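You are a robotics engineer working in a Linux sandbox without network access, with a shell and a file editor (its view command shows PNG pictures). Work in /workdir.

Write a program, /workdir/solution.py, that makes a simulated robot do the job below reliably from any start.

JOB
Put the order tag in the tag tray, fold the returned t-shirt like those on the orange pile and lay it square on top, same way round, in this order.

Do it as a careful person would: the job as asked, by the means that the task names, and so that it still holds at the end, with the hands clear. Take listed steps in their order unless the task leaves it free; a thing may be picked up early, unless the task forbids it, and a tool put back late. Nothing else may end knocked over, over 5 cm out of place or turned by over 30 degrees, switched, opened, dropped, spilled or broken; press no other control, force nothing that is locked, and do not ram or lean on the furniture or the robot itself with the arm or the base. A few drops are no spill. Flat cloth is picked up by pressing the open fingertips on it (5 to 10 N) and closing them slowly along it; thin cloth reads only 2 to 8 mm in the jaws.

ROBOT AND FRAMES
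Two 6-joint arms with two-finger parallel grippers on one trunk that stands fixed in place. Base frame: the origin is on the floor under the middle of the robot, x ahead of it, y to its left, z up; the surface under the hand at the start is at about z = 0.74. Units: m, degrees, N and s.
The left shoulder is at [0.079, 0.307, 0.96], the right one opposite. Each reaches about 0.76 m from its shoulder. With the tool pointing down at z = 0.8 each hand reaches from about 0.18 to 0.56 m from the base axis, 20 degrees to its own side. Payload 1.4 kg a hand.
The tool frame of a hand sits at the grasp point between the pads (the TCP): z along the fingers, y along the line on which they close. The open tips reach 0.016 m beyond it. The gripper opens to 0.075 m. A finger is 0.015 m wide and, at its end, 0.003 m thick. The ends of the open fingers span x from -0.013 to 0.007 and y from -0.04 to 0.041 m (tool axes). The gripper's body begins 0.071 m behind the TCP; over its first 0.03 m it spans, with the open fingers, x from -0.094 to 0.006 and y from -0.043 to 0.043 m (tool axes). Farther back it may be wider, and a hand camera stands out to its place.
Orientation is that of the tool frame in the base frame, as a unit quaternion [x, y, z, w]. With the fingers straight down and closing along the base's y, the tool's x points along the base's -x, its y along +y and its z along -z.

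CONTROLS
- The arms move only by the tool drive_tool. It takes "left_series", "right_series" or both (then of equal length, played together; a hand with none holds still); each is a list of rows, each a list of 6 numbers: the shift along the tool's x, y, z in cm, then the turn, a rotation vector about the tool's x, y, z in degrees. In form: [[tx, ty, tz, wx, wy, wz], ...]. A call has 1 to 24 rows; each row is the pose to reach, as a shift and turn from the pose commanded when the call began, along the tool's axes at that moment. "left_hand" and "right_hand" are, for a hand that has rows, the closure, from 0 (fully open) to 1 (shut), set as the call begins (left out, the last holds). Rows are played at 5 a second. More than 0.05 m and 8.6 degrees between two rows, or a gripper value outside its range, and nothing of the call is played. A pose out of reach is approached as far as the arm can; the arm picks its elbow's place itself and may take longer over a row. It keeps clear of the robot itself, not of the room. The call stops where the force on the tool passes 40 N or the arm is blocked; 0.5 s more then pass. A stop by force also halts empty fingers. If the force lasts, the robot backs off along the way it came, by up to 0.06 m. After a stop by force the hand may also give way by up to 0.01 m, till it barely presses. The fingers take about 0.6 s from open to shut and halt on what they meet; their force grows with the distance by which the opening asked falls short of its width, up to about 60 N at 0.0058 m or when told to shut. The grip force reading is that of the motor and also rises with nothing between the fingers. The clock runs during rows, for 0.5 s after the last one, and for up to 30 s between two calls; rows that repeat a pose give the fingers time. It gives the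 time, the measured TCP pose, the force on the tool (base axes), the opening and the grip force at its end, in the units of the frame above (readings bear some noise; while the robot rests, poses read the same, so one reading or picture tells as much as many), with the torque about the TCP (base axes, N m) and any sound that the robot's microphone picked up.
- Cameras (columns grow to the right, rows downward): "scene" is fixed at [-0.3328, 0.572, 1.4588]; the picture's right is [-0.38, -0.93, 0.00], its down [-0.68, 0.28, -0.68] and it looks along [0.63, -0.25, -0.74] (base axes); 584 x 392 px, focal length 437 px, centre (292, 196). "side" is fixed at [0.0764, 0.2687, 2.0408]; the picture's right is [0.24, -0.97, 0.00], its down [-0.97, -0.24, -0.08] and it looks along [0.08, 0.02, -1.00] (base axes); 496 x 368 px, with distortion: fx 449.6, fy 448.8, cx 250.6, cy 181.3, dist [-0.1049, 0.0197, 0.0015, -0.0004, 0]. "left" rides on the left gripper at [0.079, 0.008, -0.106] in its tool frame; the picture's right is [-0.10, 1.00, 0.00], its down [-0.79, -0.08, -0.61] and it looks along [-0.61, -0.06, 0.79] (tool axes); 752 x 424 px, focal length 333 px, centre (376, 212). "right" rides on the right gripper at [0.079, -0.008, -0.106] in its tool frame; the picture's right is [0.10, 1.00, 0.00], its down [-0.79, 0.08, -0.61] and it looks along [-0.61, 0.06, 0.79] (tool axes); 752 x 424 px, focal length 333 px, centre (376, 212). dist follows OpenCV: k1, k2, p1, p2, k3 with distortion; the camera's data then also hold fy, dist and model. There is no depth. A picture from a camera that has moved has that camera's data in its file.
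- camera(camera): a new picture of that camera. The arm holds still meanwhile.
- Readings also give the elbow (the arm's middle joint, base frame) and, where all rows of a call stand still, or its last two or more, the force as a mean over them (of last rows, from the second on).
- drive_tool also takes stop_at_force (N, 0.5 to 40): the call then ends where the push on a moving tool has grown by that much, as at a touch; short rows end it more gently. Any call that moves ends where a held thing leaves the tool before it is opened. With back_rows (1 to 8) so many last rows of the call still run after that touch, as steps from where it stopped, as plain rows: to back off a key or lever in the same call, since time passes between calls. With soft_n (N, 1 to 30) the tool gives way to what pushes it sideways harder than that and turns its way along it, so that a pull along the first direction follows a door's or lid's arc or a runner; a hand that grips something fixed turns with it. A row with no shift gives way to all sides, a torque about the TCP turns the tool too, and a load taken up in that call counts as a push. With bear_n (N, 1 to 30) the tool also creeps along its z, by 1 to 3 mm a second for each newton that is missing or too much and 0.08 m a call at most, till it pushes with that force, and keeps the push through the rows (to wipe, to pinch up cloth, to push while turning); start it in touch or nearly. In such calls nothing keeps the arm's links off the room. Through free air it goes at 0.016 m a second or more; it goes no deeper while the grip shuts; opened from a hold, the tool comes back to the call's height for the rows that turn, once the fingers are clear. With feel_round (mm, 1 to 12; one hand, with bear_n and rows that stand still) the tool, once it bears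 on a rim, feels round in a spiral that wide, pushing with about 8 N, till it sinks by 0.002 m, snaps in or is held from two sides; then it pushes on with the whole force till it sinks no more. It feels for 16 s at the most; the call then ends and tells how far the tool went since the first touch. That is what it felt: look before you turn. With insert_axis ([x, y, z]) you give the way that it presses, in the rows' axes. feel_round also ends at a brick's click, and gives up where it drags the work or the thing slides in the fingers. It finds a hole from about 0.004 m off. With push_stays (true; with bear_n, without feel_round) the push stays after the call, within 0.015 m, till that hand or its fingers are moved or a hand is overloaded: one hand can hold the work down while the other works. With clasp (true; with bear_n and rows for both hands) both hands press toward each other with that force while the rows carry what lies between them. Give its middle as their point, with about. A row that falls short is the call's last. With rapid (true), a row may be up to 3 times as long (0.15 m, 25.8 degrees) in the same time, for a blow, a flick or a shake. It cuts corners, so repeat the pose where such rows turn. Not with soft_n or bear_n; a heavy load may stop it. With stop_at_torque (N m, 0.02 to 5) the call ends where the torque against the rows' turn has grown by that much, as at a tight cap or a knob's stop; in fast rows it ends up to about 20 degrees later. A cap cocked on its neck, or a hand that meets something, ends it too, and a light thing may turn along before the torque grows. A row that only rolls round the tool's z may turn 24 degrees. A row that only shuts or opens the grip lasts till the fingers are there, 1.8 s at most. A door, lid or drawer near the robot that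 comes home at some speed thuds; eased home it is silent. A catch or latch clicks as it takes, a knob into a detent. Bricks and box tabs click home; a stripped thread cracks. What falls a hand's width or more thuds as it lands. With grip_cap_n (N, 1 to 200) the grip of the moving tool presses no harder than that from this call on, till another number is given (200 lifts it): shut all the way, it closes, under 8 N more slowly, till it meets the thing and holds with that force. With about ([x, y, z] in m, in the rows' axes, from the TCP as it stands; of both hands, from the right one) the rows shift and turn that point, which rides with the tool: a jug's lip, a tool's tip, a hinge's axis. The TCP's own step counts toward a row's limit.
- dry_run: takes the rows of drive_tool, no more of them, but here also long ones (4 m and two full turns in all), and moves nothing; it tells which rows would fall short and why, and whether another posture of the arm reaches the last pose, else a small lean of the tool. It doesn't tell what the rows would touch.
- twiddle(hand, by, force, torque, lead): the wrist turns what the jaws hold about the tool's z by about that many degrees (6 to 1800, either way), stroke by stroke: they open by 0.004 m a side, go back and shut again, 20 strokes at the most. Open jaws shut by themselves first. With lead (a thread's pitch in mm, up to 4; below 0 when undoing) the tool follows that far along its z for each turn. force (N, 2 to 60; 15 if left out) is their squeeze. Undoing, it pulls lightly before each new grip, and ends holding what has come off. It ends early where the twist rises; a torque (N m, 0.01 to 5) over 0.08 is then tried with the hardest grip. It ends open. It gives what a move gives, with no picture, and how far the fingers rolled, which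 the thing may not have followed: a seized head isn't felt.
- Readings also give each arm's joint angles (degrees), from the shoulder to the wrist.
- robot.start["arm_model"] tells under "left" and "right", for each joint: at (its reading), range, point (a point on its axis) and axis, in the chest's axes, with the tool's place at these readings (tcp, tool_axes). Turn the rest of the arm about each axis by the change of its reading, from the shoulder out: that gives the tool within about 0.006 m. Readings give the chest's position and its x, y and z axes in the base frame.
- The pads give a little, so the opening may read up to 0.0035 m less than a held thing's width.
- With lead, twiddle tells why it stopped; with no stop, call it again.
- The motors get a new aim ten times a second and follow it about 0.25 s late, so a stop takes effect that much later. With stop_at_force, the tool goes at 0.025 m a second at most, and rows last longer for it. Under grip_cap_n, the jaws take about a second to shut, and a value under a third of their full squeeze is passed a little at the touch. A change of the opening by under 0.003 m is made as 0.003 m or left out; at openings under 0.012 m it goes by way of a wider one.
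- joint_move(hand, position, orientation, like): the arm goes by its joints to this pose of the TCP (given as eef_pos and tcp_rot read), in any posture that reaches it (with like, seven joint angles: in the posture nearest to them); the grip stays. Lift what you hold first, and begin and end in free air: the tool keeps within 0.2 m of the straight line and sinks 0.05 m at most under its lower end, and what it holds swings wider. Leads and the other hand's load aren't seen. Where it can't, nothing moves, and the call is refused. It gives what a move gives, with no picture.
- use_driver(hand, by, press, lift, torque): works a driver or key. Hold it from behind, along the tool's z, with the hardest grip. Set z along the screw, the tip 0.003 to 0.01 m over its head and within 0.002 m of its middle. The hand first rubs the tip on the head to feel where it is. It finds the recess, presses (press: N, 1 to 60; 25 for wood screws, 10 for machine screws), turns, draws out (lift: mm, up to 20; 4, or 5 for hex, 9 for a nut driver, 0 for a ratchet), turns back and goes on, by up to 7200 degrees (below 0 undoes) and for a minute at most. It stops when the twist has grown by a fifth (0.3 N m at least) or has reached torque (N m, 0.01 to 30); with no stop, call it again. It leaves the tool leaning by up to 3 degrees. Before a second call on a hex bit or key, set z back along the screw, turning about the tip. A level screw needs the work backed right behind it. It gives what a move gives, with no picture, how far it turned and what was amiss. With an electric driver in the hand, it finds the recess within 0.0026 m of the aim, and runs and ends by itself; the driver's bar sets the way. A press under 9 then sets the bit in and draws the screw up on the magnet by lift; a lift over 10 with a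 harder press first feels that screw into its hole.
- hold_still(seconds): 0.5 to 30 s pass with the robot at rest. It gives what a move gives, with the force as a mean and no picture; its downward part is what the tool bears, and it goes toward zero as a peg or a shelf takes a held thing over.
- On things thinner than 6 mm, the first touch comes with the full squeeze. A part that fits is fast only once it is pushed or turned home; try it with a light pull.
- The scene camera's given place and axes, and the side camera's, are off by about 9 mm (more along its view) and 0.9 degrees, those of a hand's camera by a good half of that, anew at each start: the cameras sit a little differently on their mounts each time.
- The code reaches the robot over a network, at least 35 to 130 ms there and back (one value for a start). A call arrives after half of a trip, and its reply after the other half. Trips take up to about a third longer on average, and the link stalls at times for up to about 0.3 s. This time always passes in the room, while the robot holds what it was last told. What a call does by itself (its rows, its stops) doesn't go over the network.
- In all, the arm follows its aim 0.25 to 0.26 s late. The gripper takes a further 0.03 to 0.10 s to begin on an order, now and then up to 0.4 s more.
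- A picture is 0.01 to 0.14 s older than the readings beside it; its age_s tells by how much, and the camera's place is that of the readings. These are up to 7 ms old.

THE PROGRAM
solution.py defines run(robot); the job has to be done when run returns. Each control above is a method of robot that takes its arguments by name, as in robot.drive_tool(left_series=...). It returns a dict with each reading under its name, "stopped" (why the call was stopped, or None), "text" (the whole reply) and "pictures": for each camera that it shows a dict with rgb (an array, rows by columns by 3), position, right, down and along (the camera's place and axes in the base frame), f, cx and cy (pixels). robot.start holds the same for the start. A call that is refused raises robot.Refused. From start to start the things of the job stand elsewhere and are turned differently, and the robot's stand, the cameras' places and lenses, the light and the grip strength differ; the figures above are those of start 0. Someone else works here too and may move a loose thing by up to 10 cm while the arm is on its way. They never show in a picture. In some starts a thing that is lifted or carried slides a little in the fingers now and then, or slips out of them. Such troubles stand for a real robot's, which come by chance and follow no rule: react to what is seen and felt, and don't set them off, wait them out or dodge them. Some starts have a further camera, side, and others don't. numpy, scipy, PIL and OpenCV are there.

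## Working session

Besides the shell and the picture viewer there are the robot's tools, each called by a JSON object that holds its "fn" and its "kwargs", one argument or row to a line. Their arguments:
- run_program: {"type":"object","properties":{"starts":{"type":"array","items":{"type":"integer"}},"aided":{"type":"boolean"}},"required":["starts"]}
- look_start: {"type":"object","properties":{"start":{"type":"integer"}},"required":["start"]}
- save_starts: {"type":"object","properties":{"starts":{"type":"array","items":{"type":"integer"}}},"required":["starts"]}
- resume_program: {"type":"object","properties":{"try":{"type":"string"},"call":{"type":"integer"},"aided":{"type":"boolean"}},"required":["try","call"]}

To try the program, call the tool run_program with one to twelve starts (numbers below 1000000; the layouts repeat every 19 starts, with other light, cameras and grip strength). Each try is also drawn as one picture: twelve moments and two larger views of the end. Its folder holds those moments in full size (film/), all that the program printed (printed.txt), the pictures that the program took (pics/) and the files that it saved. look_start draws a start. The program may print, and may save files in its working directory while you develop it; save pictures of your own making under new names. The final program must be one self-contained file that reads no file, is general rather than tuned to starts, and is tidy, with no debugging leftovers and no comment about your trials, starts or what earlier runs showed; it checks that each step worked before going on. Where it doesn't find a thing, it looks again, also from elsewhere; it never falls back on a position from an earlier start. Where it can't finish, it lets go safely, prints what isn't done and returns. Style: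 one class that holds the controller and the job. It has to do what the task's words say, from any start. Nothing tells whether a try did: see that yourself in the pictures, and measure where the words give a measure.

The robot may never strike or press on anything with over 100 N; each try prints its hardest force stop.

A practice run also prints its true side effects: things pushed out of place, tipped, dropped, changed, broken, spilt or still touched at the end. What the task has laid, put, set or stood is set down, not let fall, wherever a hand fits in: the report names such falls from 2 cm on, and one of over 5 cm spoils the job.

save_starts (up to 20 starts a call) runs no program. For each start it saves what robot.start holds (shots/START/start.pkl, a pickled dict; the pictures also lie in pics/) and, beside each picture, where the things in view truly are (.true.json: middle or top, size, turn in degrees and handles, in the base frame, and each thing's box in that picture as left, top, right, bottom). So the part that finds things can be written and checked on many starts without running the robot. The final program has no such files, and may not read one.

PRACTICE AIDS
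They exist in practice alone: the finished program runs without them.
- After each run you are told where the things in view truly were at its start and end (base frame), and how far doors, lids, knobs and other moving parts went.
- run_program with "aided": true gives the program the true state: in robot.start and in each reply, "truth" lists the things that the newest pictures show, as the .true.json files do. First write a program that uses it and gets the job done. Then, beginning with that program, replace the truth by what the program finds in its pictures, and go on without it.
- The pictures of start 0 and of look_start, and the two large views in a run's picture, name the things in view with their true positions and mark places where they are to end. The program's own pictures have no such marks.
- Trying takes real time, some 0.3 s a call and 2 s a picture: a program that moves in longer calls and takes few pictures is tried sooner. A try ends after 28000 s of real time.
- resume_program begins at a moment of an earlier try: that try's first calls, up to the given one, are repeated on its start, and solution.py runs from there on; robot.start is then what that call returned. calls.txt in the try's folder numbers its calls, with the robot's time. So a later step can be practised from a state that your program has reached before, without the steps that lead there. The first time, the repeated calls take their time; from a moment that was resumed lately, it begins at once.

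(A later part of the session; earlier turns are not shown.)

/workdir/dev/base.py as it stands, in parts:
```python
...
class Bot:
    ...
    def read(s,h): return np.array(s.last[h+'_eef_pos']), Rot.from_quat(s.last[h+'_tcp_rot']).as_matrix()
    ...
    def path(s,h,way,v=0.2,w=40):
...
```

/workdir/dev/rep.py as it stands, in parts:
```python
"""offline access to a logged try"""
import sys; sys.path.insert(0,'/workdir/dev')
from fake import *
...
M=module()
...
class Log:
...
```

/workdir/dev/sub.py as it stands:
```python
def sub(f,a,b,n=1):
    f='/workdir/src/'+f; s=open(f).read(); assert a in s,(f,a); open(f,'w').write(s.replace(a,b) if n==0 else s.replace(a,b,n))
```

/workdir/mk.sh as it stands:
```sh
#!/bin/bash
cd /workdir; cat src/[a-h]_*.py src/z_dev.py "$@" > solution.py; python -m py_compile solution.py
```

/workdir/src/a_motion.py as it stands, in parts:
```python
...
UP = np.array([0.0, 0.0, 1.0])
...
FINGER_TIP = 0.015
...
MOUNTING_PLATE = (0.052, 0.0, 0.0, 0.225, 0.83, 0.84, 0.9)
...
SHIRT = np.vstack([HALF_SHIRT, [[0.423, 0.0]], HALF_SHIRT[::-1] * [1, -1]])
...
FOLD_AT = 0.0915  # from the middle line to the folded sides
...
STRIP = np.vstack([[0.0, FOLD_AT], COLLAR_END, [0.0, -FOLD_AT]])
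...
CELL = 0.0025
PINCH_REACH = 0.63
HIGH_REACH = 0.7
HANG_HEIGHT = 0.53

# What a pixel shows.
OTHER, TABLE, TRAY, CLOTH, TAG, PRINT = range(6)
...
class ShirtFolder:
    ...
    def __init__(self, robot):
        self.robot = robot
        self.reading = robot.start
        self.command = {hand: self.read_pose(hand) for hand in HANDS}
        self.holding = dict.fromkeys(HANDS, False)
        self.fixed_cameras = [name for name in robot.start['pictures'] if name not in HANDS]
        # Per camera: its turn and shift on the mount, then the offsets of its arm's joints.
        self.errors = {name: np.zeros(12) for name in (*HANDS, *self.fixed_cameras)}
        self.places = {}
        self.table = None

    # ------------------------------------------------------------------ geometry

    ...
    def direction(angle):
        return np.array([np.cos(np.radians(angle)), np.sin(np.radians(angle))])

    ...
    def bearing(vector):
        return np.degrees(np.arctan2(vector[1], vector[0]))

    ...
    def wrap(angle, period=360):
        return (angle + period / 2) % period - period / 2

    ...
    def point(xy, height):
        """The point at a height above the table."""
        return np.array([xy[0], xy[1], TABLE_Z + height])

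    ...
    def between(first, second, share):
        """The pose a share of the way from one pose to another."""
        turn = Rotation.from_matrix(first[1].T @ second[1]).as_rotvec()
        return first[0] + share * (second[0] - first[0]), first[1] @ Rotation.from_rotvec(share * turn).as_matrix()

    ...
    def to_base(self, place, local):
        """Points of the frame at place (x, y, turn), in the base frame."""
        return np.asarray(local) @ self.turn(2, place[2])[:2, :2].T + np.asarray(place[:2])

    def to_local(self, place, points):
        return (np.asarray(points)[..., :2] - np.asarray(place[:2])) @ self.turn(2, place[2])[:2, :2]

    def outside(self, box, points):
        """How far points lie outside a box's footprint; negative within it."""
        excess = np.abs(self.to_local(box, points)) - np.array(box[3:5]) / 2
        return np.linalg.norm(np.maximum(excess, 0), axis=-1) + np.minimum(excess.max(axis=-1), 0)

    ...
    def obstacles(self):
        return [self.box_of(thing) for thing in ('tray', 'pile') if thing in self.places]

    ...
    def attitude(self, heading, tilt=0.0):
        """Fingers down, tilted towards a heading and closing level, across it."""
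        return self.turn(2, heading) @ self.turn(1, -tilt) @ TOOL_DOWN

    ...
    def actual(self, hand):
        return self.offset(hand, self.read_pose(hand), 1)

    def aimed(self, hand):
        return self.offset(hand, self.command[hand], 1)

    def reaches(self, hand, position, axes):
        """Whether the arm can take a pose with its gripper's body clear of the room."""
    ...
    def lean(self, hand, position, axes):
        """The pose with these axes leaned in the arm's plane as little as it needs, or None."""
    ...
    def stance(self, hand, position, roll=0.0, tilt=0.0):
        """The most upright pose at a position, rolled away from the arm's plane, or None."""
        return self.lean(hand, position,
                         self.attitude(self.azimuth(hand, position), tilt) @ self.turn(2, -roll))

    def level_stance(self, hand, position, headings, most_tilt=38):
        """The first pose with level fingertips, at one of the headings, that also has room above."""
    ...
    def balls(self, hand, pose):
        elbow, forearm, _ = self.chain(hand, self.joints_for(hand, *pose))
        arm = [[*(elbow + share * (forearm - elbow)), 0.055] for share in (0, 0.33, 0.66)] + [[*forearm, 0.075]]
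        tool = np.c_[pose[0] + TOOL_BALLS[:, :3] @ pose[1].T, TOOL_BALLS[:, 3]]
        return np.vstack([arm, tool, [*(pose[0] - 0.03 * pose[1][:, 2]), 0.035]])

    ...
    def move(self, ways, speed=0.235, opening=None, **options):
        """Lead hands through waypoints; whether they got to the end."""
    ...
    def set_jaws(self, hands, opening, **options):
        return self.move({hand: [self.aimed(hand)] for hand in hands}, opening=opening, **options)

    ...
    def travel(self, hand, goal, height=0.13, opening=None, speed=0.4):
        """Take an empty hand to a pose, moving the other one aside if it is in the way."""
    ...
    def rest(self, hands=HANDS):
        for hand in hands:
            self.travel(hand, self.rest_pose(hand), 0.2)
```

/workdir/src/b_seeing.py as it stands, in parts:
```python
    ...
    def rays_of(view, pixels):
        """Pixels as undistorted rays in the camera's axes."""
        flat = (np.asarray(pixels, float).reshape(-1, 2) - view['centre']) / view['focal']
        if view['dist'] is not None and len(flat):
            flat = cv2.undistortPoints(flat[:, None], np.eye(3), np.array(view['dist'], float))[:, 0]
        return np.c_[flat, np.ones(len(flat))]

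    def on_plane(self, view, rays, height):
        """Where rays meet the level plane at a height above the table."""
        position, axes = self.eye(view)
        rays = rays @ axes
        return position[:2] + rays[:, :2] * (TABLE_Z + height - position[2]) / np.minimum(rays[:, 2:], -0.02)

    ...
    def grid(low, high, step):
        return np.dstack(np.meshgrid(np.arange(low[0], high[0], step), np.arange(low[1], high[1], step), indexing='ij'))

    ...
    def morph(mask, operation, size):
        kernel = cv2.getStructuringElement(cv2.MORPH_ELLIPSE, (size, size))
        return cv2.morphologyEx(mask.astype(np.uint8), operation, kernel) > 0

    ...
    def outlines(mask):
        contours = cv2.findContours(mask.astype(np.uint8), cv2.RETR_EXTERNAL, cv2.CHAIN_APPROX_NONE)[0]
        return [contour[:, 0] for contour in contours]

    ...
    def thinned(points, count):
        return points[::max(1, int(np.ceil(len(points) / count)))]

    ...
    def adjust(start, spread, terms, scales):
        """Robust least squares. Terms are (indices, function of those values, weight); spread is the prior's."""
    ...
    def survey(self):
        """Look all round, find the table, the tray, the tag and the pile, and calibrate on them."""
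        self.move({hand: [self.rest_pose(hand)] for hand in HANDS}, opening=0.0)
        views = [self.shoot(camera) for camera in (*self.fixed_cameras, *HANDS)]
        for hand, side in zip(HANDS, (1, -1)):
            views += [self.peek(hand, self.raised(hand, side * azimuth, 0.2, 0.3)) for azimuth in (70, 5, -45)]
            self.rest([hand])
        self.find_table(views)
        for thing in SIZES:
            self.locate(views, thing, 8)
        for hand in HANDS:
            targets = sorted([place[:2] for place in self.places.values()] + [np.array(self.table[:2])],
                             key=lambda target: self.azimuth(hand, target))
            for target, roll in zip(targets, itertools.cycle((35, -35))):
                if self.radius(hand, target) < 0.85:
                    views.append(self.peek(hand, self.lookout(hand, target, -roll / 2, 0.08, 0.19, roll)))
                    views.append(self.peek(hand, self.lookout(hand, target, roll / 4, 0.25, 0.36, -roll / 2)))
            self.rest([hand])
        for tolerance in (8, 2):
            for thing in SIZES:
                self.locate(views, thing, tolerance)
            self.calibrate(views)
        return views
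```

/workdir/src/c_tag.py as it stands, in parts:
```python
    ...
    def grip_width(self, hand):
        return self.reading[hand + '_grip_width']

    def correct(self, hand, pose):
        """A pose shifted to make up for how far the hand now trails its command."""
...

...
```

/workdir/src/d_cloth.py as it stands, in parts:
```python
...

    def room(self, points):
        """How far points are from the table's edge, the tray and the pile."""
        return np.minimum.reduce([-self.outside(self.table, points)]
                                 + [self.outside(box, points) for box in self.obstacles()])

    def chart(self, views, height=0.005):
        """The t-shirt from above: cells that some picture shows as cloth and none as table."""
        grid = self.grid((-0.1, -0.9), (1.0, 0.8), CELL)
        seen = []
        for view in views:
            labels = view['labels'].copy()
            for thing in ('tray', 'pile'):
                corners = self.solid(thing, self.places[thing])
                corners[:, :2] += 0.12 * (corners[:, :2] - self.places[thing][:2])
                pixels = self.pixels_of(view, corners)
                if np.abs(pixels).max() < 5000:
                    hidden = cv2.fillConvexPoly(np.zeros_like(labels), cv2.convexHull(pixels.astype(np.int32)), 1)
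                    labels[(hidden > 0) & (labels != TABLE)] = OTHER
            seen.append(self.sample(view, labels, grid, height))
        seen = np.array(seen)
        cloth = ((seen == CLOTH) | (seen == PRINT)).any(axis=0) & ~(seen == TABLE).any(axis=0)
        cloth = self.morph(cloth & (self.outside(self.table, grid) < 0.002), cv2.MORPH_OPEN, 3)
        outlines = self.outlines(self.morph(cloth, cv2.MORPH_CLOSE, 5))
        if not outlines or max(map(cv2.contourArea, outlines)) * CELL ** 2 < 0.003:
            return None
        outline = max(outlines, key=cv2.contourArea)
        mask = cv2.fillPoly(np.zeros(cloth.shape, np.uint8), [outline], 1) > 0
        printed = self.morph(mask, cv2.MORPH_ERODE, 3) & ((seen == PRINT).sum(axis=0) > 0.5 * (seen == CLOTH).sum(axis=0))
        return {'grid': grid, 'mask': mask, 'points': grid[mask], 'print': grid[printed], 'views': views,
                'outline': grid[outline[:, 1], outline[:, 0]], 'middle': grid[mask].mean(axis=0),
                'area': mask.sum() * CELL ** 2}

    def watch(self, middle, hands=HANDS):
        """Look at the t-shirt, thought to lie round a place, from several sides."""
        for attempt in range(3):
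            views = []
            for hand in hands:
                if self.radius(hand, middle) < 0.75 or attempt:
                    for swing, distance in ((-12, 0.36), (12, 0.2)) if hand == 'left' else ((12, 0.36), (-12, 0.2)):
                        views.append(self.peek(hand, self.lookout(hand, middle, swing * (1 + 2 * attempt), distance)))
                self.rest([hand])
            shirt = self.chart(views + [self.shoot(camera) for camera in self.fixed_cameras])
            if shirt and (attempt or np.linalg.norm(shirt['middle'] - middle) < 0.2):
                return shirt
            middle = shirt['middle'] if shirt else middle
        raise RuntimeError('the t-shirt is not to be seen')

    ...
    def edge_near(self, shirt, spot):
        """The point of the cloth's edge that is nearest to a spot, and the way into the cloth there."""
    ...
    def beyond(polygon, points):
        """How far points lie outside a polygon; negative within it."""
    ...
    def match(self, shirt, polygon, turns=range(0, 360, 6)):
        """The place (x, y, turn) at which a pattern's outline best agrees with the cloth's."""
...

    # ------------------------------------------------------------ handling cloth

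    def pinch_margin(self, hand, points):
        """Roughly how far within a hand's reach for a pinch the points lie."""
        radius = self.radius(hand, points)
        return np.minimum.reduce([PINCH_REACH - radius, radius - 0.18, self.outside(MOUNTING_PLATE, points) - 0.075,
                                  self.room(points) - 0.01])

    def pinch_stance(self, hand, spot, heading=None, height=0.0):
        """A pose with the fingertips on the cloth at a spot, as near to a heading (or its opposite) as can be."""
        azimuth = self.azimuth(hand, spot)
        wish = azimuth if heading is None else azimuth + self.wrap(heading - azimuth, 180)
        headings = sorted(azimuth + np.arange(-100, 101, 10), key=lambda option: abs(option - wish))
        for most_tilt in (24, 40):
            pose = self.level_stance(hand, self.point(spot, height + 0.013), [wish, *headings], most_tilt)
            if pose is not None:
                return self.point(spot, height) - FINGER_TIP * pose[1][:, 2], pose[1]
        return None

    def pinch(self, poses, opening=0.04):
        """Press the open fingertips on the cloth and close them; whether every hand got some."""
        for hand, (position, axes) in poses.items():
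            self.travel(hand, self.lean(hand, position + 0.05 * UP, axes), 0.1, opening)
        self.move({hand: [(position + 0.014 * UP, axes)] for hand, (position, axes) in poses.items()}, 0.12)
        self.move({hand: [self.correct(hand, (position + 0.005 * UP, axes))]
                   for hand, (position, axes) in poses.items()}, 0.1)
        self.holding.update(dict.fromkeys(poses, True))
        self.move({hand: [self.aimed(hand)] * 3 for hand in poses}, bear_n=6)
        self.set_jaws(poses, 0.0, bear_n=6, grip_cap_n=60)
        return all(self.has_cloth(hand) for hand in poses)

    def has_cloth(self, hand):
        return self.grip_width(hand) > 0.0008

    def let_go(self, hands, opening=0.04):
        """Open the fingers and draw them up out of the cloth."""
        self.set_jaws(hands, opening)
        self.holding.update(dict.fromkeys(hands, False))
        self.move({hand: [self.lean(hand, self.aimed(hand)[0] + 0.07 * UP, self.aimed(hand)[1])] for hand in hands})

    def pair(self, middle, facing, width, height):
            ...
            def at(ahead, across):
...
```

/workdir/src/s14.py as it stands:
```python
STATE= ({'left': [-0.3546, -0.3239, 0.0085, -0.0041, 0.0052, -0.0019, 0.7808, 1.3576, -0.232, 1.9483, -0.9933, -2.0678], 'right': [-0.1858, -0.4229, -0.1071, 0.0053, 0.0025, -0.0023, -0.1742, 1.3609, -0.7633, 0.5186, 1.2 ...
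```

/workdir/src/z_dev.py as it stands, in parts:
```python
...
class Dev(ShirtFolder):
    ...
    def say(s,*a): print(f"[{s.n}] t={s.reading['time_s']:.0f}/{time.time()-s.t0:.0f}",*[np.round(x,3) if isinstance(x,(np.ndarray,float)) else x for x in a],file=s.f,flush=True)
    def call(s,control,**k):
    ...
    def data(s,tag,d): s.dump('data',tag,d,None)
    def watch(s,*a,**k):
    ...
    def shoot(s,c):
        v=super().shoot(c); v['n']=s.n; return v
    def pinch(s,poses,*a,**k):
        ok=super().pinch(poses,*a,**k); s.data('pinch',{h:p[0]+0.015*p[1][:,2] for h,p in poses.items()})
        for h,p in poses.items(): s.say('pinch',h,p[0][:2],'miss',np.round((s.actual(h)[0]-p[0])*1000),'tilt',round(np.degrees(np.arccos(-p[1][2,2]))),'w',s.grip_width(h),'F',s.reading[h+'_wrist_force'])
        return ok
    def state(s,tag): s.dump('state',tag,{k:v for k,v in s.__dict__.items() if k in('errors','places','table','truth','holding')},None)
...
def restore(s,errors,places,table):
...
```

```bash
cd /workdir && cp -r src src_v1 && python - <<'E'
s=open('src/d_cloth.py').read()
head=s[:s.index("    # ------------------------------------------------------------ handling cloth")]
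head=head.replace('''    def room(self, points):
        """How far points are from the table's edge, the tray and the pile."""
        return np.minimum.reduce([-self.outside(self.table, points)]
                                 + [self.outside(box, points) for box in self.obstacles()])
''','''    def clearance(self, points):
        """How far points are from the tray and the pile."""
        return np.minimum.reduce([self.outside(box, points) for box in self.obstacles()])

    def room(self, points):
        """How far points are from the table's edge, the tray and the pile."""
        return np.minimum(-self.outside(self.table, points), self.clearance(points))
''')
head+='''    def find_hem(self, shirt):
        """The two tips that a straight edge of the hem's length joins, square to straight sides; or None."""
        best = (0.72, None)
        for first, second in itertools.permutations(self.tips(shirt), 2):
            length = np.linalg.norm(first['at'] - second['at'])
            if 0.25 < length < 0.35:
                place = (*(first['at'] + second['at']) / 2, self.bearing(first['at'] - second['at']) - 90)
                local = self.to_local(place, shirt['outline'])
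                sides = [np.linspace((0.02, side * length / 2), (0.15, side * length / 2), 10) for side in (1, -1)]
                probes = np.array([np.linspace((0, -length / 2), (0, length / 2), 10), *sides])
                misses = np.linalg.norm(probes[:, :, None] - local, axis=-1).min(axis=-1)
                fit = (1 / (1 + (misses / [[0.02], [0.04], [0.04]]) ** 2)).mean(axis=1).prod()
                if fit > best[0] and self.to_local(place, shirt['middle'])[0] > 0.1:
                    best = fit, (first, second)
        return best[1]

    def realign(self, hand, shirt, spot):
        """How far from its charted place a hand's camera, close by, sees the cloth's edge round a spot."""
        view = self.shoot(hand)
        table = self.morph(self.morph(view['labels'] == TABLE, cv2.MORPH_OPEN, 3), cv2.MORPH_DILATE, 11)
        edge = np.vstack(self.outlines(self.morph(view['labels'] == CLOTH, cv2.MORPH_OPEN, 5)) + [np.zeros((0, 2), int)])
        points = self.on_plane(view, self.rays_of(view, edge[table[edge[:, 1], edge[:, 0]]]), shirt['height'])
        points = self.thinned(points[np.linalg.norm(points - spot, axis=1) < 0.1], 80)
        if len(points) < 20:
            return np.zeros(2)
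        outline = shirt['outline'][::3]
        terms = [(np.arange(2), lambda shift: 1000 * self.beyond(outline, points - shift), 2 / len(points))]
        return self.adjust(np.zeros(2), np.full(2, 0.004), terms, np.geomspace(25, 5, 6))

'''
head=head.replace("'area': mask.sum() * CELL ** 2}","'area': mask.sum() * CELL ** 2, 'height': height}")
head=head.replace("def watch(self, middle, hands=HANDS):","def watch(self, middle, height=0.005):").replace("for hand in hands:\n                if self.radius(hand, middle)","for hand in HANDS:\n                if self.radius(hand, middle)").replace("for camera in self.fixed_cameras])\n            if shirt and","for camera in self.fixed_cameras], height)\n            if shirt and")
body='''    # ------------------------------------------------------------ handling cloth

    def pinch_margin(self, hand, points):
        """Roughly how far within a hand's reach for a pinch the points lie."""
        radius = self.radius(hand, points)
        return np.minimum.reduce([PINCH_REACH - radius, radius - 0.18, self.outside(MOUNTING_PLATE, points) - 0.075,
                                  self.room(points) - 0.01])

    def pinch_stance(self, hand, spot, heading=None, height=0.0):
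        """A pose with the fingertips on the cloth at a spot, as near to a heading (or its opposite) as can be."""
        azimuth = self.azimuth(hand, spot)
        wish = azimuth if heading is None else azimuth + self.wrap(heading - azimuth, 180)
        headings = sorted(azimuth + np.arange(-100, 101, 10), key=lambda option: abs(option - wish))
        for most_tilt in (24, 44):
            pose = self.level_stance(hand, self.point(spot, height + 0.013), [wish, *headings], most_tilt)
            if pose is not None:
                return self.point(spot, height) - FINGER_TIP * pose[1][:, 2], pose[1]
        return None

    def close_stances(self, spots, headings, height=0.0):
        """Poses with level fingertips at two spots that leave the arms room, or None."""
        options = {}
        for hand, spot in spots.items():
            azimuth = self.azimuth(hand, spot)
            options[hand] = []
            for heading, tilt in itertools.product(azimuth + np.arange(-105, 106, 15), range(-28, 45, 8)):
                axes = self.attitude(heading, tilt)
                pose = self.point(spot, height) - FINGER_TIP * axes[:, 2], axes
                if all(self.reaches(hand, pose[0] + rise * UP, axes) for rise in (-0.004, 0.04)):
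                    cost = abs(self.wrap(heading - headings[hand], 180)) + abs(tilt) + 0.1 * abs(heading - azimuth)
                    options[hand].append((cost, pose, self.balls(hand, pose)))
        if not all(options.values()):
            return None
        left, right = (np.array([option[2] for option in options[hand]]) for hand in HANDS)
        left, right = left[:, None, :, None], right[None, :, None]
        gaps = (np.linalg.norm(left[..., :3] - right[..., :3], axis=-1) - left[..., 3] - right[..., 3]).min(axis=(2, 3))
        costs = np.add.outer(*([option[0] for option in options[hand]] for hand in HANDS))
        best = np.unravel_index((costs - 8000 * np.minimum(gaps, 0.03)).argmin(), gaps.shape)
        return {hand: options[hand][index][1] for hand, index in zip(HANDS, best)} if gaps[best] > 0.008 else None

    def shifted(self, hand, pose, shift):
        """A pose moved by a level shift, and leaned if it then has to."""
        return self.lean(hand, pose[0] + np.r_[shift, 0], pose[1]) or pose

    def pinch(self, poses, shirt, opening=0.04):
        """Press the open fingertips on the cloth and close them; the aim's corrections, or None if one got none."""
        shifts = {}
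        for hand, (position, axes) in poses.items():
            self.travel(hand, self.lean(hand, position + 0.06 * UP, axes), 0.1, opening)
            shifts[hand] = self.realign(hand, shirt, position[:2])
        if max(map(np.linalg.norm, shifts.values())) > 0.035:
            return None
        poses = {hand: self.shifted(hand, pose, shifts[hand]) for hand, pose in poses.items()}
        self.move({hand: [(position + 0.014 * UP, axes)] for hand, (position, axes) in poses.items()}, 0.12)
        self.move({hand: [self.correct(hand, (position + 0.005 * UP, axes))]
                   for hand, (position, axes) in poses.items()}, 0.1)
        self.holding.update(dict.fromkeys(poses, True))
        self.move({hand: [self.aimed(hand)] * 3 for hand in poses}, bear_n=6)
        self.set_jaws(poses, 0.0, bear_n=6, grip_cap_n=60)
        return shifts if all(self.has_cloth(hand) for hand in poses) else None

    def has_cloth(self, hand):
        return self.grip_width(hand) > 0.0008

    def let_go(self, hands, stroke=None, opening=0.025):
        """Open the fingers, stroke the pinched end flat if asked to, and draw them up out of the cloth."""
        self.set_jaws(hands, opening)
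        if stroke is not None:
            self.move({hand: [self.shifted(hand, self.aimed(hand), stroke)] for hand in hands}, 0.1)
        self.holding.update(dict.fromkeys(hands, False))
        self.move({hand: [self.lean(hand, self.aimed(hand)[0] + 0.07 * UP, self.aimed(hand)[1])] for hand in hands})

    def pair(self, middle, facing, width, height):
        """Poses of both hands side by side, on a line across the direction that they face."""
        poses = {}
        for hand, side in zip(HANDS, (0.5, -0.5)):
            spot = np.asarray(middle) + side * width * self.direction(facing + 90)
            roll = np.clip(0.7 * self.wrap(facing - self.azimuth(hand, spot)), -50, 50)
            poses[hand] = self.stance(hand, self.point(spot, height), roll)
        return poses

    def move_pair(self, steps, **options):
        poses = [pose for pose in (self.pair(*step) for step in steps) if all(pose.values())]
        return bool(poses) and self.move({hand: [pose[hand] for pose in poses] for hand in HANDS}, **options)

    # ----------------------------------------------------------------- spreading

    def hands_apart(self):
        return np.linalg.norm(self.actual('left')[0] - self.actual('right')[0])

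    def lift_and_stretch(self, centre):
        """Raise both pinches, part them till the cloth is taut and shake it; the taut width, or None if it slipped."""
        left, right = (self.aimed(hand)[0][:2] for hand in HANDS)
        middle, facing = (left + right) / 2, self.wrap(self.bearing(left - right) - 90)
        apart = np.linalg.norm(left - right)
        width = max(0.22, apart - 0.02)
        high = np.array([0.44, np.clip(centre[1], -0.1, 0.1)])
        self.move({hand: [self.lean(hand, self.aimed(hand)[0] + 0.05 * UP, self.aimed(hand)[1])] for hand in HANDS})
        if not self.move_pair([((middle + centre) / 2, 0.8 * facing, width, 0.22),
                               ((centre + high) / 2, 0.45 * facing, width, 0.38), (high, 0.0, width, HANG_HEIGHT)]):
            return None
        while width < 0.58 and width - self.hands_apart() < 0.015:
            width += 0.035
            if not self.move_pair([(high, 0.0, width, HANG_HEIGHT)]):
                return None
        width = self.hands_apart() - 0.012
        shaken = self.move_pair([(high, 0.0, width, HANG_HEIGHT - dip) for dip in (0, 0.09, 0, 0.09, 0, 0)], speed=0.6)
        return width if shaken and all(map(self.has_cloth, HANDS)) else None

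    def best_lay(self, facings, rate):
        """The end (x, y, facing) of a lay with the best rating; rate gets a function from its frame to the base's."""
        ends = self.grid((0.1, -0.5), (0.7, 0.5), 0.01).reshape(-1, 2)
        scores = np.array([rate(lambda ahead, across: ends + self.to_base((0, 0, facing), (ahead, across)))
                           - 1e-4 * abs(facing) for facing in facings])
        facing, end = np.unravel_index(scores.argmax(), scores.shape)
        return np.array([*ends[end], facings[facing]])

    def plan_trial_lay(self, width, depth=0.35):
        """Where the hands end that lay cloth of this width in front of them, so that its far tips can be pinched."""
        def rate(at):
            room = np.minimum.reduce([self.room(at(ahead, across)) for ahead in np.linspace(0, depth, 5)
                                      for across in np.linspace(-1, 1, 7) * (0.02 + (width + ahead / depth * (0.33 - width)) / 2)])
            reach = np.minimum.reduce([margin for hand, side in zip(HANDS, (0.5, -0.5)) for margin in (
                self.pinch_margin(hand, at(0, side * width)) + 0.01, HIGH_REACH - self.radius(hand, at(depth, side * width)))])
            far = np.minimum(*(self.pinch_margin(hand, at(depth - 0.02, side * 0.27))
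                               for hand, side in zip(HANDS, (0.5, -0.5))))
            return np.minimum(room, 0.03) + 3 * np.minimum(reach, 0.0) + 0.5 * np.minimum(far, 0.04)
        return self.best_lay(np.arange(-60.0, 61.0, 7.5), rate)

    def plan_final_lay(self):
        """Where the hands end that lay the t-shirt by its hem, collar towards the robot, for folding."""
        def rate(at):
            def least(measure, alongs, acrosses):
                return np.minimum.reduce([measure(at(-along, across)) for along in alongs for across in acrosses])
            body = least(self.clearance, np.linspace(0, 0.4, 6), np.linspace(-0.157, 0.157, 5))
            sleeves = least(self.room, (0.25, 0.33), (-0.22, 0.22))
            overhang = -least(lambda points: -self.outside(self.table, points), (0, 0.41), (-0.1, 0.1))
            near = least(lambda points: self.outside(MOUNTING_PLATE, points) - 0.05, (0.39,), (-0.075, 0.075))
            far = np.minimum.reduce([PINCH_REACH - self.radius(hand, at(-0.025, side * 0.075))
                                     for hand, side in zip(HANDS, (1, -1))])
            return (np.minimum(body - 0.025, 0) + 0.4 * np.minimum(sleeves - 0.02, 0) - 0.5 * np.maximum(overhang + 0.015, 0)
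                    + 2 * np.minimum(near, 0) + 2 * np.minimum(far, 0) + 0.2 * np.minimum(far, 0.03))
        return self.best_lay(np.arange(-45.0, 46.0, 5.0), rate)

    def plan_turning_lay(self, width):
        """Where the hands end that set the hem down in line with the robot's view, for either to take either end."""
        def rate(at):
            reach = np.minimum.reduce([self.pinch_margin(hand, at(0, side * width))
                                       for hand in HANDS for side in (0.5, -0.5)])
            room = np.minimum.reduce([self.room(at(-behind, across)) for behind in (0.0, 0.1, 0.2)
                                      for across in (-0.15, 0.0, 0.15)])
            return 2 * np.minimum(reach, 0.02) + np.minimum(room, 0.03)
        return self.best_lay(np.array([-90.0, 90.0]), rate)

    @staticmethod
    def descent(run, length):
        """Distances from the end and heights by which a hand lays down cloth that hangs from it."""
        return [(run, length + 0.02), *np.linspace((run - 0.012, min(run, length) - 0.01), (0.025, 0.028), 6), (0.0, 0.02)]

    def lay_out(self, width, end, depth):
        """Lay the hanging cloth so that it ends ahead of the hands by a depth, or behind them if that is negative."""
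        way, length = np.sign(depth) * self.direction(end[2]), abs(depth)
        run = max([run for run in np.arange(0.1, length + 0.02, 0.01)
                   if all(self.pair(end[:2] + (run + 0.01) * way, end[2], width, length + 0.02).values())], default=0.1)
        if self.move_pair([(end[:2] + run * way, end[2], width, HANG_HEIGHT - 0.04)], speed=0.15):
            self.call('hold_still', seconds=1.0)
            self.move_pair([(end[:2] + along * way, end[2], width, height) for along, height in self.descent(run, length)],
                           speed=0.18)
        self.let_go(HANDS, -0.025 * way)
        return end[:2] + length / 2 * way

    def pair_grasp(self, first, second, swap=None):
        """Poses for the two hands to pinch two tips at once, or None; swap is a place that the left hand must avoid."""
        options = []
        for tips in ((first, second), (second, first)):
            across = self.wrap(self.bearing(tips[0]['at'] - tips[1]['at']) - 90)
            if abs(across) > 115 or (swap is not None and np.linalg.norm(tips[0]['at'] - swap)
                                     < np.linalg.norm(tips[1]['at'] - swap)):
                continue
            spots = {hand: tip['at'] + 0.022 * tip['inward'] for hand, tip in zip(HANDS, tips)}
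            poses = self.close_stances(spots, dict.fromkeys(HANDS, 0.5 * across))
            if poses:
                options.append((abs(across), poses))
        return min(options, key=lambda option: option[0])[1] if options else None

    def trial_grasp(self, shirt, held):
        """Poses to pinch two tips that lie far apart and far from where the cloth was last held, or None."""
        def promise(tips):
            fresh = sum(min([0.2] + [np.linalg.norm(tip['at'] - spot) for spot in held]) for tip in tips)
            return (min(np.linalg.norm(tips[0]['at'] - tips[1]['at']), 0.3) + 0.5 * fresh
                    - 0.5 * sum(tip['cover'] for tip in tips) + 0.02 * self.chance.random())
        for first, second in sorted(itertools.combinations(self.tips(shirt), 2), key=promise, reverse=True):
            poses = np.linalg.norm(first['at'] - second['at']) > 0.16 and self.pair_grasp(first, second)
            if poses:
                return poses
        return None

    def fetch(self, shirt):
        """Lift the t-shirt by a tip with one hand and lay it in a line where both can take its ends."""
        middles = self.grid((0.15, -0.5), (0.65, 0.5), 0.02).reshape(-1, 2)
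        best = (-np.inf, None)
        for angle in np.arange(20.0, 161.0, 10.0):
            half = 0.2 * self.direction(angle)
            room = np.minimum.reduce([self.room(middles + share * half) for share in np.linspace(-1, 1, 9)]) - 0.06
            reach = np.minimum(self.pinch_margin('left', middles + half), self.pinch_margin('right', middles - half))
            score = np.minimum(room, 0.03) + 2 * np.minimum(reach, 0.08) - 1e-4 * abs(angle - 90) - 0.05 * np.abs(middles[:, 1])
            if score.max() > best[0]:
                best = score.max(), (middles[score.argmax()] - half, middles[score.argmax()] + half)
        spots = [tip['at'] + 0.022 * tip['inward'] for tip in self.tips(shirt)] + list(shirt['points'][::50])
        spot, hand = next(((spot, hand) for spot in spots for hand in HANDS if self.pinch_margin(hand, spot) > 0.01
                           and self.pinch_stance(hand, spot)), (None, None))
        if hand is None:
            raise RuntimeError('the t-shirt is out of reach')
        start, end = best[1] if hand == 'left' else best[1][::-1]
        if self.pinch({hand: self.pinch_stance(hand, spot)}, shirt):
            way = [(spot, 0.07), ((spot + shirt['middle']) / 2, 0.25), (shirt['middle'], 0.45), (start, 0.56),
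                   *((end + share * (start - end), 0.025 + 0.47 * share ** 0.9) for share in np.linspace(1, 0, 7))]
            self.move({hand: [pose for pose in (self.stance(hand, self.point(*step)) for step in way) if pose]})
        self.let_go([hand])
        return (start + end) / 2

    def lies_flat(self, shirt):
        """The t-shirt's place if its body lies spread out, whatever its sleeves do; else None."""
        place = self.match(shirt, SHIRT)
        local = self.to_local(place, shirt['outline'])
        body = (local[:, 0] < 0.2) | (np.abs(local[:, 1]) < 0.1)
        misses = np.abs(self.beyond(SHIRT, local[body]))
        return place if np.percentile(misses, 90) < 0.02 and shirt['area'] > 0.115 else None

    def spread(self, middle):
        """Lay the t-shirt flat, face down, with its collar towards the robot; its chart and its place."""
        held, swap, by_hem = [], None, 0
        for _ in range(MOST_LAYS):
            shirt = self.watch(middle)
            place, middle = self.lies_flat(shirt), shirt['middle']
            face_up = len(shirt['print']) * CELL ** 2 > 0.0008
            towards = place is not None and abs(self.wrap(place[2])) > 120
            if by_hem and towards and not face_up:
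                return shirt, place
            hem = self.find_hem(shirt) if by_hem < 3 else None
            if swap is not None:
                hem = [min(self.tips(shirt), key=lambda tip: np.linalg.norm(tip['at'] - spot)) for spot in held]
            poses = hem and self.pair_grasp(*hem, swap)
            by_hem = by_hem + 1 if poses else 0
            poses = poses or self.trial_grasp(shirt, held)
            held, swap = [], None
            if not poses:
                middle = self.fetch(shirt)
                continue
            width = self.pinch(poses, shirt) and self.lift_and_stretch(middle)
            if not width:
                self.let_go(HANDS)
                by_hem = 0
                continue
            turn_over = by_hem and face_up and self.actual_side(hem, shirt)
            end, depth = ((self.plan_turning_lay(width), -0.3) if turn_over else (self.plan_final_lay(), -0.42) if by_hem
                          else (self.plan_trial_lay(width), 0.35))
            middle = self.lay_out(width, end, depth)
            held = self.to_base(end, [(0, width / 2), (0, -width / 2)])
            if turn_over:
                swap, by_hem = held[0], 0
        raise RuntimeError('the t-shirt is not spread out')
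'''
open('src/d_cloth.py','w').write(head+body)
E
cat > /tmp/t.py <<'E'
import sys; sys.path.insert(0,'/workdir/dev')
from sub import sub
sub('a_motion.py',"HANG_HEIGHT = 0.53\n","HANG_HEIGHT = 0.53\nMOST_LAYS = 16\n")
sub('a_motion.py',"        self.table = None\n","        self.table = None\n        self.chance = np.random.default_rng(0)\n")
sub('d_cloth.py',"turn_over = by_hem and face_up and self.actual_side(hem, shirt)","turn_over = by_hem and face_up and behind")
sub('d_cloth.py',"            width = self.pinch(poses, shirt) and","            behind = self.to_local((*poses['left'][0][:2], self.bearing(poses['left'][0] - poses['right'][0]) - 90),\n                                   middle)[0] < 0\n            width = self.pinch(poses, shirt) and")
sub('z_dev.py',"""    def pinch(s,poses,*a,**k):
        ok=super().pinch(poses,*a,**k); s.data('pinch',{h:p[0]+0.015*p[1][:,2] for h,p in poses.items()})
        for h,p in poses.items(): s.say('pinch',h,p[0][:2],'miss',np.round((s.actual(h)[0]-p[0])*1000),'tilt',round(np.degrees(np.arccos(-p[1][2,2]))),'w',s.grip_width(h),'F',s.reading[h+'_wrist_force'])
        return ok""","""    def realign(s,h,*a):
        r=super().realign(h,*a); s.ra[h]=r; return r
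    ra={}
    def pinch(s,poses,*a,**k):
        ok=super().pinch(poses,*a,**k); s.data('pinch',{h:p[0]+0.015*p[1][:,2] for h,p in poses.items()})
        for h,p in poses.items(): s.say('pinch',h,p[0][:2],'shift',np.round(s.ra[h]*1000),'miss',np.round((s.actual(h)[0]-p[0]-np.r_[s.ra[h],0])*1000),'tilt',round(np.degrees(np.arccos(-p[1][2,2]))),'w',s.grip_width(h))
        return ok
    def lay_out(s,*a): s.say('lay',*a); return super().lay_out(*a)""")
E
python /tmp/t.py
cat > src/e_fold.py <<'E'

    # ------------------------------------------------------------------- folding

    def hinge(self, hand, first, last):
        """Poses from a pinch over to where it is set down, as if the cloth turned on a hinge half way."""
        rise = 0.42 * np.linalg.norm(last[0] - first[0]) * UP
        way = [(self.between(first, last, share), lift)
               for share, lift in ((0.04, 0.2), (0.2, 0.65), (0.4, 1.0), (0.6, 1.0), (0.8, 0.6))]
        return [first, *(self.lean(hand, position + lift * rise, axes) for (position, axes), lift in way), last]

    def fold_over(self, ways, shirt, stroke):
        """Pinch the cloth, turn it over, and stroke its end flat on letting go; whether it stayed in the fingers."""
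        shifts = self.pinch({hand: way[0] for hand, way in ways.items()}, shirt, 0.035)
        held = shifts and self.move({hand: [self.shifted(hand, pose, shifts[hand]) for pose in way[1:]]
                                     for hand, way in ways.items()}, 0.15)
        self.let_go(ways, stroke if held else None)
        return held

    def fold_in(self, shirt, place, side, along, crease):
        """With one hand, turn a side's edge, at a distance from the hem, in over a crease."""
        local = self.to_local(place, shirt['outline'])
        near = local[np.abs(local[:, 0] - along) < 0.006]
        edge, inward = self.edge_near(shirt, self.to_base(place, near[(side * near[:, 1]).argmax()]))
        along, across = self.to_local(place, edge) * [1, side]
        spot, goal = edge + 0.016 * inward, self.to_base(place, (along, side * (2 * crease - across + 0.008)))
        for hand in sorted(HANDS, key=lambda hand: max(self.radius(hand, spot), self.radius(hand, goal) - 0.04)):
            first = self.pinch_stance(hand, spot, place[2])
            if first is not None:
                heading = self.bearing(first[1][:, 1]) - 90
                last = (self.pinch_stance(hand, goal, heading, 0.014)
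                        or self.lean(hand, self.point(goal, 0.03), first[1]))
                if last is not None and all(self.hinge(hand, first, last)):
                    stroke = 0.03 * self.direction(place[2] - 90 * side)
                    return self.fold_over({hand: self.hinge(hand, first, last)}, shirt, stroke)
        return False

    def fold_sides(self, shirt, place):
        """Fold in the hem's corners and the sleeves till only a strip is left; its chart, or None."""
        for side in (1, -1):
            for _ in range(5):
                along, across = (self.to_local(place, shirt['points']) * [1, side]).T
                hem = np.percentile(along, 0.5)
                if across[along < hem + 0.06].max() > FOLD_AT + 0.035:
                    self.fold_in(shirt, place, side, hem + 0.035, FOLD_AT - 0.007)
                elif across.max() > FOLD_AT + 0.035:
                    self.fold_in(shirt, place, side, along[across > across.max() - 0.03].mean(), FOLD_AT)
                else:
                    break
                shirt = self.watch(shirt['middle'])
            else:
                return None
        return shirt

    def corner_spots(self, shirt, place, end, inset):
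        """For each hand, a spot near its corner at one end (1: the collar's, -1: the other) of the folded t-shirt."""
        local = self.to_local(place, shirt['points']) * [end, 1]
        spots = {}
        for hand, side in zip(HANDS, (-1, 1)):
            tail = local[local[:, 0] > np.percentile(local[:, 0], 99) - 0.06]
            across = side * (np.percentile(side * tail[:, 1], 97) - 0.012)
            along = local[np.abs(local[:, 1] - across) < 0.005, 0].max() - inset
            spots[hand] = self.to_base(place, (end * along, across))
        return spots

    def fold_half(self, shirt, place):
        """Bring the hem over to the shoulders with both hands; whether that was done."""
        for inset in (0.018, 0.028, 0.04, 0.052):
            spots = self.corner_spots(shirt, place, -1, inset)
            firsts = self.close_stances(spots, dict.fromkeys(HANDS, place[2]))
            if firsts:
                break
        else:
            return False
        width = np.linalg.norm(spots['left'] - spots['right'])
        goals = dict(zip(HANDS, self.to_base(place, [(0.405 - inset, -width / 2), (0.405 - inset, width / 2)])))
        lasts = self.close_stances(goals, {hand: self.bearing(firsts[hand][1][:, 1]) - 90 for hand in HANDS}, 0.025)
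        if not lasts:
            return False
        ways = {hand: self.hinge(hand, firsts[hand], lasts[hand]) for hand in HANDS}
        return self.fold_over(ways, shirt, 0.025 * self.direction(place[2]))
E
cat > src/x7.py <<'E'
def main(s):
    restore(s,*STATE); sh=s.watch(np.array([0.4,-0.08])); hem=s.find_hem(sh)
    s.pinch(s.pair_grasp(*hem),sh); w=s.lift_and_stretch(sh['middle']); mid=s.lay_out(w,s.plan_final_lay(),-0.42)
    sh=s.watch(mid); p=s.match(sh,SHIRT); s.say(p,s.lies_flat(sh)); s.state('flat')
    sh=s.fold_sides(sh,p); p=s.match(sh,STRIP,p[2]+np.arange(-12,13,4)); s.say(p); s.state('strip')
    s.say(s.fold_half(sh,p)); sh=s.watch(s.to_base(p,(0.32,0)),0.012); s.state('packet')
E
./mk.sh src/s14.py src/x7.py
cat > tmp/t2.py <<'E'
import sys,time; sys.path.insert(0,'/workdir/dev')
from rep import *
for d in sorted(glob.glob('/workdir/runs/013_start*')):
    L=Log(d,-1); b=L.b; t=time.time(); print(d[-7:],'final',b.plan_final_lay(),'turn',b.plan_turning_lay(0.3),'trial',b.plan_trial_lay(0.42),round(time.time()-t,1))
    for n,tag,x in L.data:
        if tag!='shirt': continue
        sh=b.chart([L.view(k) for k in x['views']]); hem=b.find_hem(sh); C=np.array(x['truth']['own_corners'])[:,:2] if x['truth'] else np.zeros((4,2))
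        lab=lambda p:(int(np.linalg.norm(C-p,axis=1).argmin()),int(1000*np.linalg.norm(C-p,axis=1).min()))
        t=time.time(); g=b.trial_grasp(sh,[])
        print('  ',n,x['truth'].get('lies_open'),'area %.3f'%sh['area'],'hem',hem and [lab(t['at']) for t in hem],hem and bool(b.pair_grasp(*hem)),'flat',b.lies_flat(sh),'print %.4f'%(len(sh['print'])*M.CELL**2),'trial',g and [lab(p[0][:2]) for p in g.values()],round(time.time()-t,1))
E
OMP_NUM_THREADS=1 python tmp/t2.py
```

```text
_start1 final [ 0.55 -0.2  45.  ] turn [ 0.37 -0.16 90.  ] trial [ 0.37 -0.46 45.  ] 1.5
   85 0.22 area 0.033 hem None None flat None print 0.0002 trial None 0.4
   106 0.34 area 0.052 hem None None flat None print 0.0017 trial None 0.4
   127 0.36 area 0.054 hem None None flat None print 0.0000 trial [(0, 8), (2, 17)] 0.2
   153 0.63 area 0.085 hem [(0, 29), (1, 59)] True flat None print 0.0036 trial [(3, 41), (2, 44)] 0.3
   176 0.58 area 0.091 hem [(1, 24), (0, 15)] True flat None print 0.0024 trial [(0, 6), (1, 16)] 0.2
   203 0.84 area 0.119 hem [(0, 3), (1, 17)] True flat None print 0.0035 trial [(3, 53), (1, 27)] 0.4
start14 final [ 0.65 -0.01  0.  ] turn [ 0.41 -0.04 90.  ] trial [ 0.26 -0.09  0.  ] 1.3
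   89 0.22 area 0.031 hem None None flat None print 0.0000 trial [(0, 52), (1, 77)] 0.2
   110 0.26 area 0.037 hem None None flat None print 0.0013 trial [(2, 16), (0, 51)] 0.2
   138 0.61 area 0.092 hem [(0, 5), (1, 4)] True flat None print 0.0031 trial [(2, 19), (3, 50)] 0.4
   165 0.67 area 0.101 hem [(0, 7), (1, 10)] True flat None print 0.0035 trial [(2, 12), (3, 43)] 0.3
   191 0.86 area 0.132 hem [(1, 36), (0, 29)] True flat None print 0.0000 trial [(2, 24), (3, 27)] 0.4
start16 final [ 0.66 -0.02  5.  ] turn [ 0.41 -0.04 90.  ] trial [ 0.26 -0.09  0.  ] 1.3
   89 0.22 area 0.032 hem None None flat None print 0.0000 trial [(0, 52), (1, 73)] 0.2
   120 0.22 area 0.031 hem None None flat None print 0.0000 trial [(0, 52), (1, 73)] 0.2
   141 0.28 area 0.040 hem None None flat None print 0.0009 trial [(2, 26), (3, 84)] 0.3
   168 0.51 area 0.076 hem None None flat None print 0.0011 trial [(2, 28), (3, 102)] 0.3
   194 0.69 area 0.105 hem [(1, 38), (0, 33)] True flat None print 0.0000 trial [(2, 28), (0, 11)] 0.4
   223 0.71 area 0.105 hem None None flat None print 0.0000 trial [(2, 23), (0, 16)] 0.3
_start2 final [ 0.61 -0.06  0.  ] turn [ 0.41 -0.04 90.  ] trial [ 0.26 -0.09  7.5 ] 1.4
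   93 0.22 area 0.031 hem None None flat None print 0.0000 trial [(0, 37), (1, 83)] 0.3
   114 0.27 area 0.040 hem None None flat None print 0.0001 trial [(3, 50), (2, 13)] 0.2
   139 0.4 area 0.058 hem None None flat None print 0.0009 trial [(3, 27), (2, 14)] 0.3
   167 0.74 area 0.111 hem [(1, 6), (0, 14)] True flat None print 0.0000 trial [(3, 25), (2, 12)] 0.4
   194 0.82 area 0.124 hem [(0, 29), (1, 51)] False flat None print 0.0036 trial [(3, 7), (0, 30)] 0.3
   221 0.69 area 0.103 hem [(1, 12), (0, 11)] True flat None print 0.0000 trial [(3, 12), (2, 4)] 0.3
_start3 final [ 0.64 -0.09 45.  ] turn [ 0.45  0.   90.  ] trial [ 0.3  -0.12  0.  ] 1.4
   89 0.22 area 0.032 hem None None flat None print 0.0000 trial [(3, 26), (0, 69)] 0.2
   110 0.28 area 0.040 hem None None flat None print 0.0024 trial [(2, 17), (3, 131)] 0.2
   137 0.46 area 0.068 hem None None flat None print 0.0023 trial [(2, 73), (3, 95)] 0.4
   164 0.78 area 0.118 hem [(1, 35), (0, 14)] False flat None print 0.0000 trial [(3, 31), (1, 16)] 0.4
   191 0.54 area 0.082 hem None None flat None print 0.0000 trial [(2, 54), (0, 24)] 0.3
   220 0.68 area 0.103 hem [(0, 12), (1, 11)] True flat None print 0.0000 trial [(2, 21), (3, 19)] 0.4
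_start5 final [ 0.66 -0.04 10.  ] turn [ 0.41 -0.04 90.  ] trial [ 0.26 -0.09  0.  ] 1.5
   90 0.22 area 0.031 hem None None flat None print 0.0000 trial [(0, 49), (1, 75)] 0.2
   111 0.3 area 0.043 hem None None flat None print 0.0014 trial [(2, 14), (3, 73)] 0.2
   138 0.59 area 0.086 hem [(0, 13), (1, 11)] True flat None print 0.0017 trial [(2, 13), (3, 34)] 0.3
   164 0.82 area 0.124 hem [(1, 53), (0, 45)] True flat None print 0.0000 trial [(0, 28), (3, 30)] 0.4
   192 0.71 area 0.106 hem [(0, 12), (1, 11)] True flat None print 0.0000 trial [(2, 7), (3, 32)] 0.4
   218 0.79 area 0.121 hem [(1, 33), (0, 51)] True flat None print 0.0000 trial [(2, 29), (1, 21)] 0.4
_start7 final [  0.55   0.15 -45.  ] turn [  0.4    0.09 -90.  ] trial [  0.35   0.47 -37.5 ] 1.4
   133 0.22 area 0.032 hem None None flat None print 0.0002 trial [(1, 81), (0, 51)] 0.2
   154 0.28 area 0.040 hem None None flat None print 0.0000 trial None 0.2
   175 0.27 area 0.039 hem None None flat None print 0.0000 trial [(0, 114), (2, 58)] 0.2
   196 0.27 area 0.039 hem None None flat None print 0.0000 trial [(0, 53), (3, 56)] 0.2
   223 0.33 area 0.049 hem None None flat None print 0.0000 trial [(1, 27), (2, 13)] 0.2
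   247 0.75 area 0.115 hem [(0, 7), (1, 21)] False flat None print 0.0017 trial [(3, 106), (2, 16)] 0.4
_start8 final [ 0.66  0.01 -5.  ] turn [  0.41  -0.04 -90.  ] trial [0.29 0.03 0.  ] 1.4
   93 0.22 area 0.032 hem None None flat None print 0.0000 trial [(1, 88), (0, 45)] 0.2
   114 0.28 area 0.043 hem None None flat None print 0.0000 trial None 0.3
   135 0.29 area 0.040 hem None None flat None print 0.0000 trial None 0.5
   156 0.41 area 0.061 hem None None flat None print 0.0003 trial [(2, 23), (0, 35)] 0.2
   182 0.52 area 0.077 hem None None flat None print 0.0000 trial [(2, 6), (0, 14)] 0.3
   208 0.83 area 0.125 hem [(1, 41), (0, 13)] True flat None print 0.0000 trial [(2, 119), (1, 12)] 0.4
```

{"fn": "resume_program", "kwargs": {
  "try": "013_start14",
  "call": 165,
  "aided": true
}}

```text
start 14: the program ran to its end; ended at 431 s after 143 calls; force stops 0; side effects: none; picture: runs/021_start14/film.png
truly, at the start (base frame, m): order tag middle [0.307, 0.264, 0.749], turned -46.0 degrees; tray top [0.52, 0.24, 0.744], turned -90.0 degrees; returned t-shirt middle [0.52, -0.15, 0.762], its own corners (two of the hem, then the upper outer ends) [[0.465, -0.158, 0.743], [0.525, -0.146, 0.742], [0.533, -0.219, 0.741], [0.51, -0.027, 0.741]], the middle of its top edge [0.574, -0.13, 0.742], 22% lying open; tag tray middle [0.52, 0.24, 0.757], turned -90.0 degrees; folded orange t-shirt middle [0.431, -0.463, 0.792], turned -66.0 degrees; folded orange t-shirt middle [0.437, -0.473, 0.771], turned -65.0 degrees; folded orange t-shirt middle [0.44, -0.463, 0.75], turned -68.0 degrees
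truly, at the end (base frame, m): order tag middle [0.518, 0.245, 0.753], turned -96.0 degrees; tray top [0.52, 0.24, 0.744], turned -90.0 degrees; returned t-shirt middle [0.466, -0.011, 0.75], its own corners (two of the hem, then the upper outer ends) [[0.675, -0.006, 0.756], [0.662, 0.004, 0.777], [0.399, -0.027, 0.777], [0.417, -0.013, 0.753]], the middle of its top edge [0.265, -0.018, 0.742], 45% lying open; folded orange t-shirt middle [0.431, -0.463, 0.792], turned -66.0 degrees; folded orange t-shirt middle [0.437, -0.473, 0.771], turned -65.0 degrees; folded orange t-shirt middle [0.44, -0.463, 0.75], turned -68.0 degrees; ear plug box middle [0.38, 0.773, 0.783], turned -88.0 degrees
```

```bash
cd /workdir/dev && export OMP_NUM_THREADS=1 && cat ../runs/021_start14/trace.txt | cut -c1-200; python seq.py 021 14 None 0.0015 0.57
```

```text
[12] t=242/12 shirt area 0.101 open 0.67
[20] t=258/46 pinch left [0.515 0.036] shift [-4.  2.] miss [ 4. -2. -4.] tilt 20 w 0.002
[20] t=258/46 pinch right [ 0.509 -0.241] shift [-3.  2.] miss [-0.  5. -5.] tilt 4 w 0.003
[25] t=266/76 lay 0.297 [ 0.65 -0.01  0.  ] -0.42
[43] t=294/136 shirt area 0.14 open 0.92
[43] t=294/136 [ 6.75000e-01 -8.00000e-03  1.80713e+02] [ 6.75000e-01 -8.00000e-03  1.80713e+02]
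[49] t=303/154 pinch right [ 0.632 -0.146] shift [-7.  0.] miss [ 9.  3. -4.] tilt 30 w 0.003
[65] t=323/186 shirt area 0.12 open 0.79
[71] t=335/218 pinch right [ 0.4   -0.181] shift [ 0. -0.] miss [-1.  2. -2.] tilt 0 w 0.005
[87] t=360/278 shirt area 0.101 open 0.67
[93] t=368/293 pinch left [0.627 0.129] shift [-7.  1.] miss [10. -1. -5.] tilt 32 w 0.002
[109] t=388/320 shirt area 0.081 open 0.54
[115] t=397/339 pinch left [0.387 0.164] shift [-1.  4.] miss [-1. -3. -3.] tilt 0 w 0.004
[131] t=417/375 shirt area 0.068 open 0.45
[131] t=417/375 [6.79000e-01 1.90000e-02 1.86261e+02]
[131] t=417/375 False
[143] t=431/385 shirt area 0.068 open 0.45
[143] t=431/385 end
```

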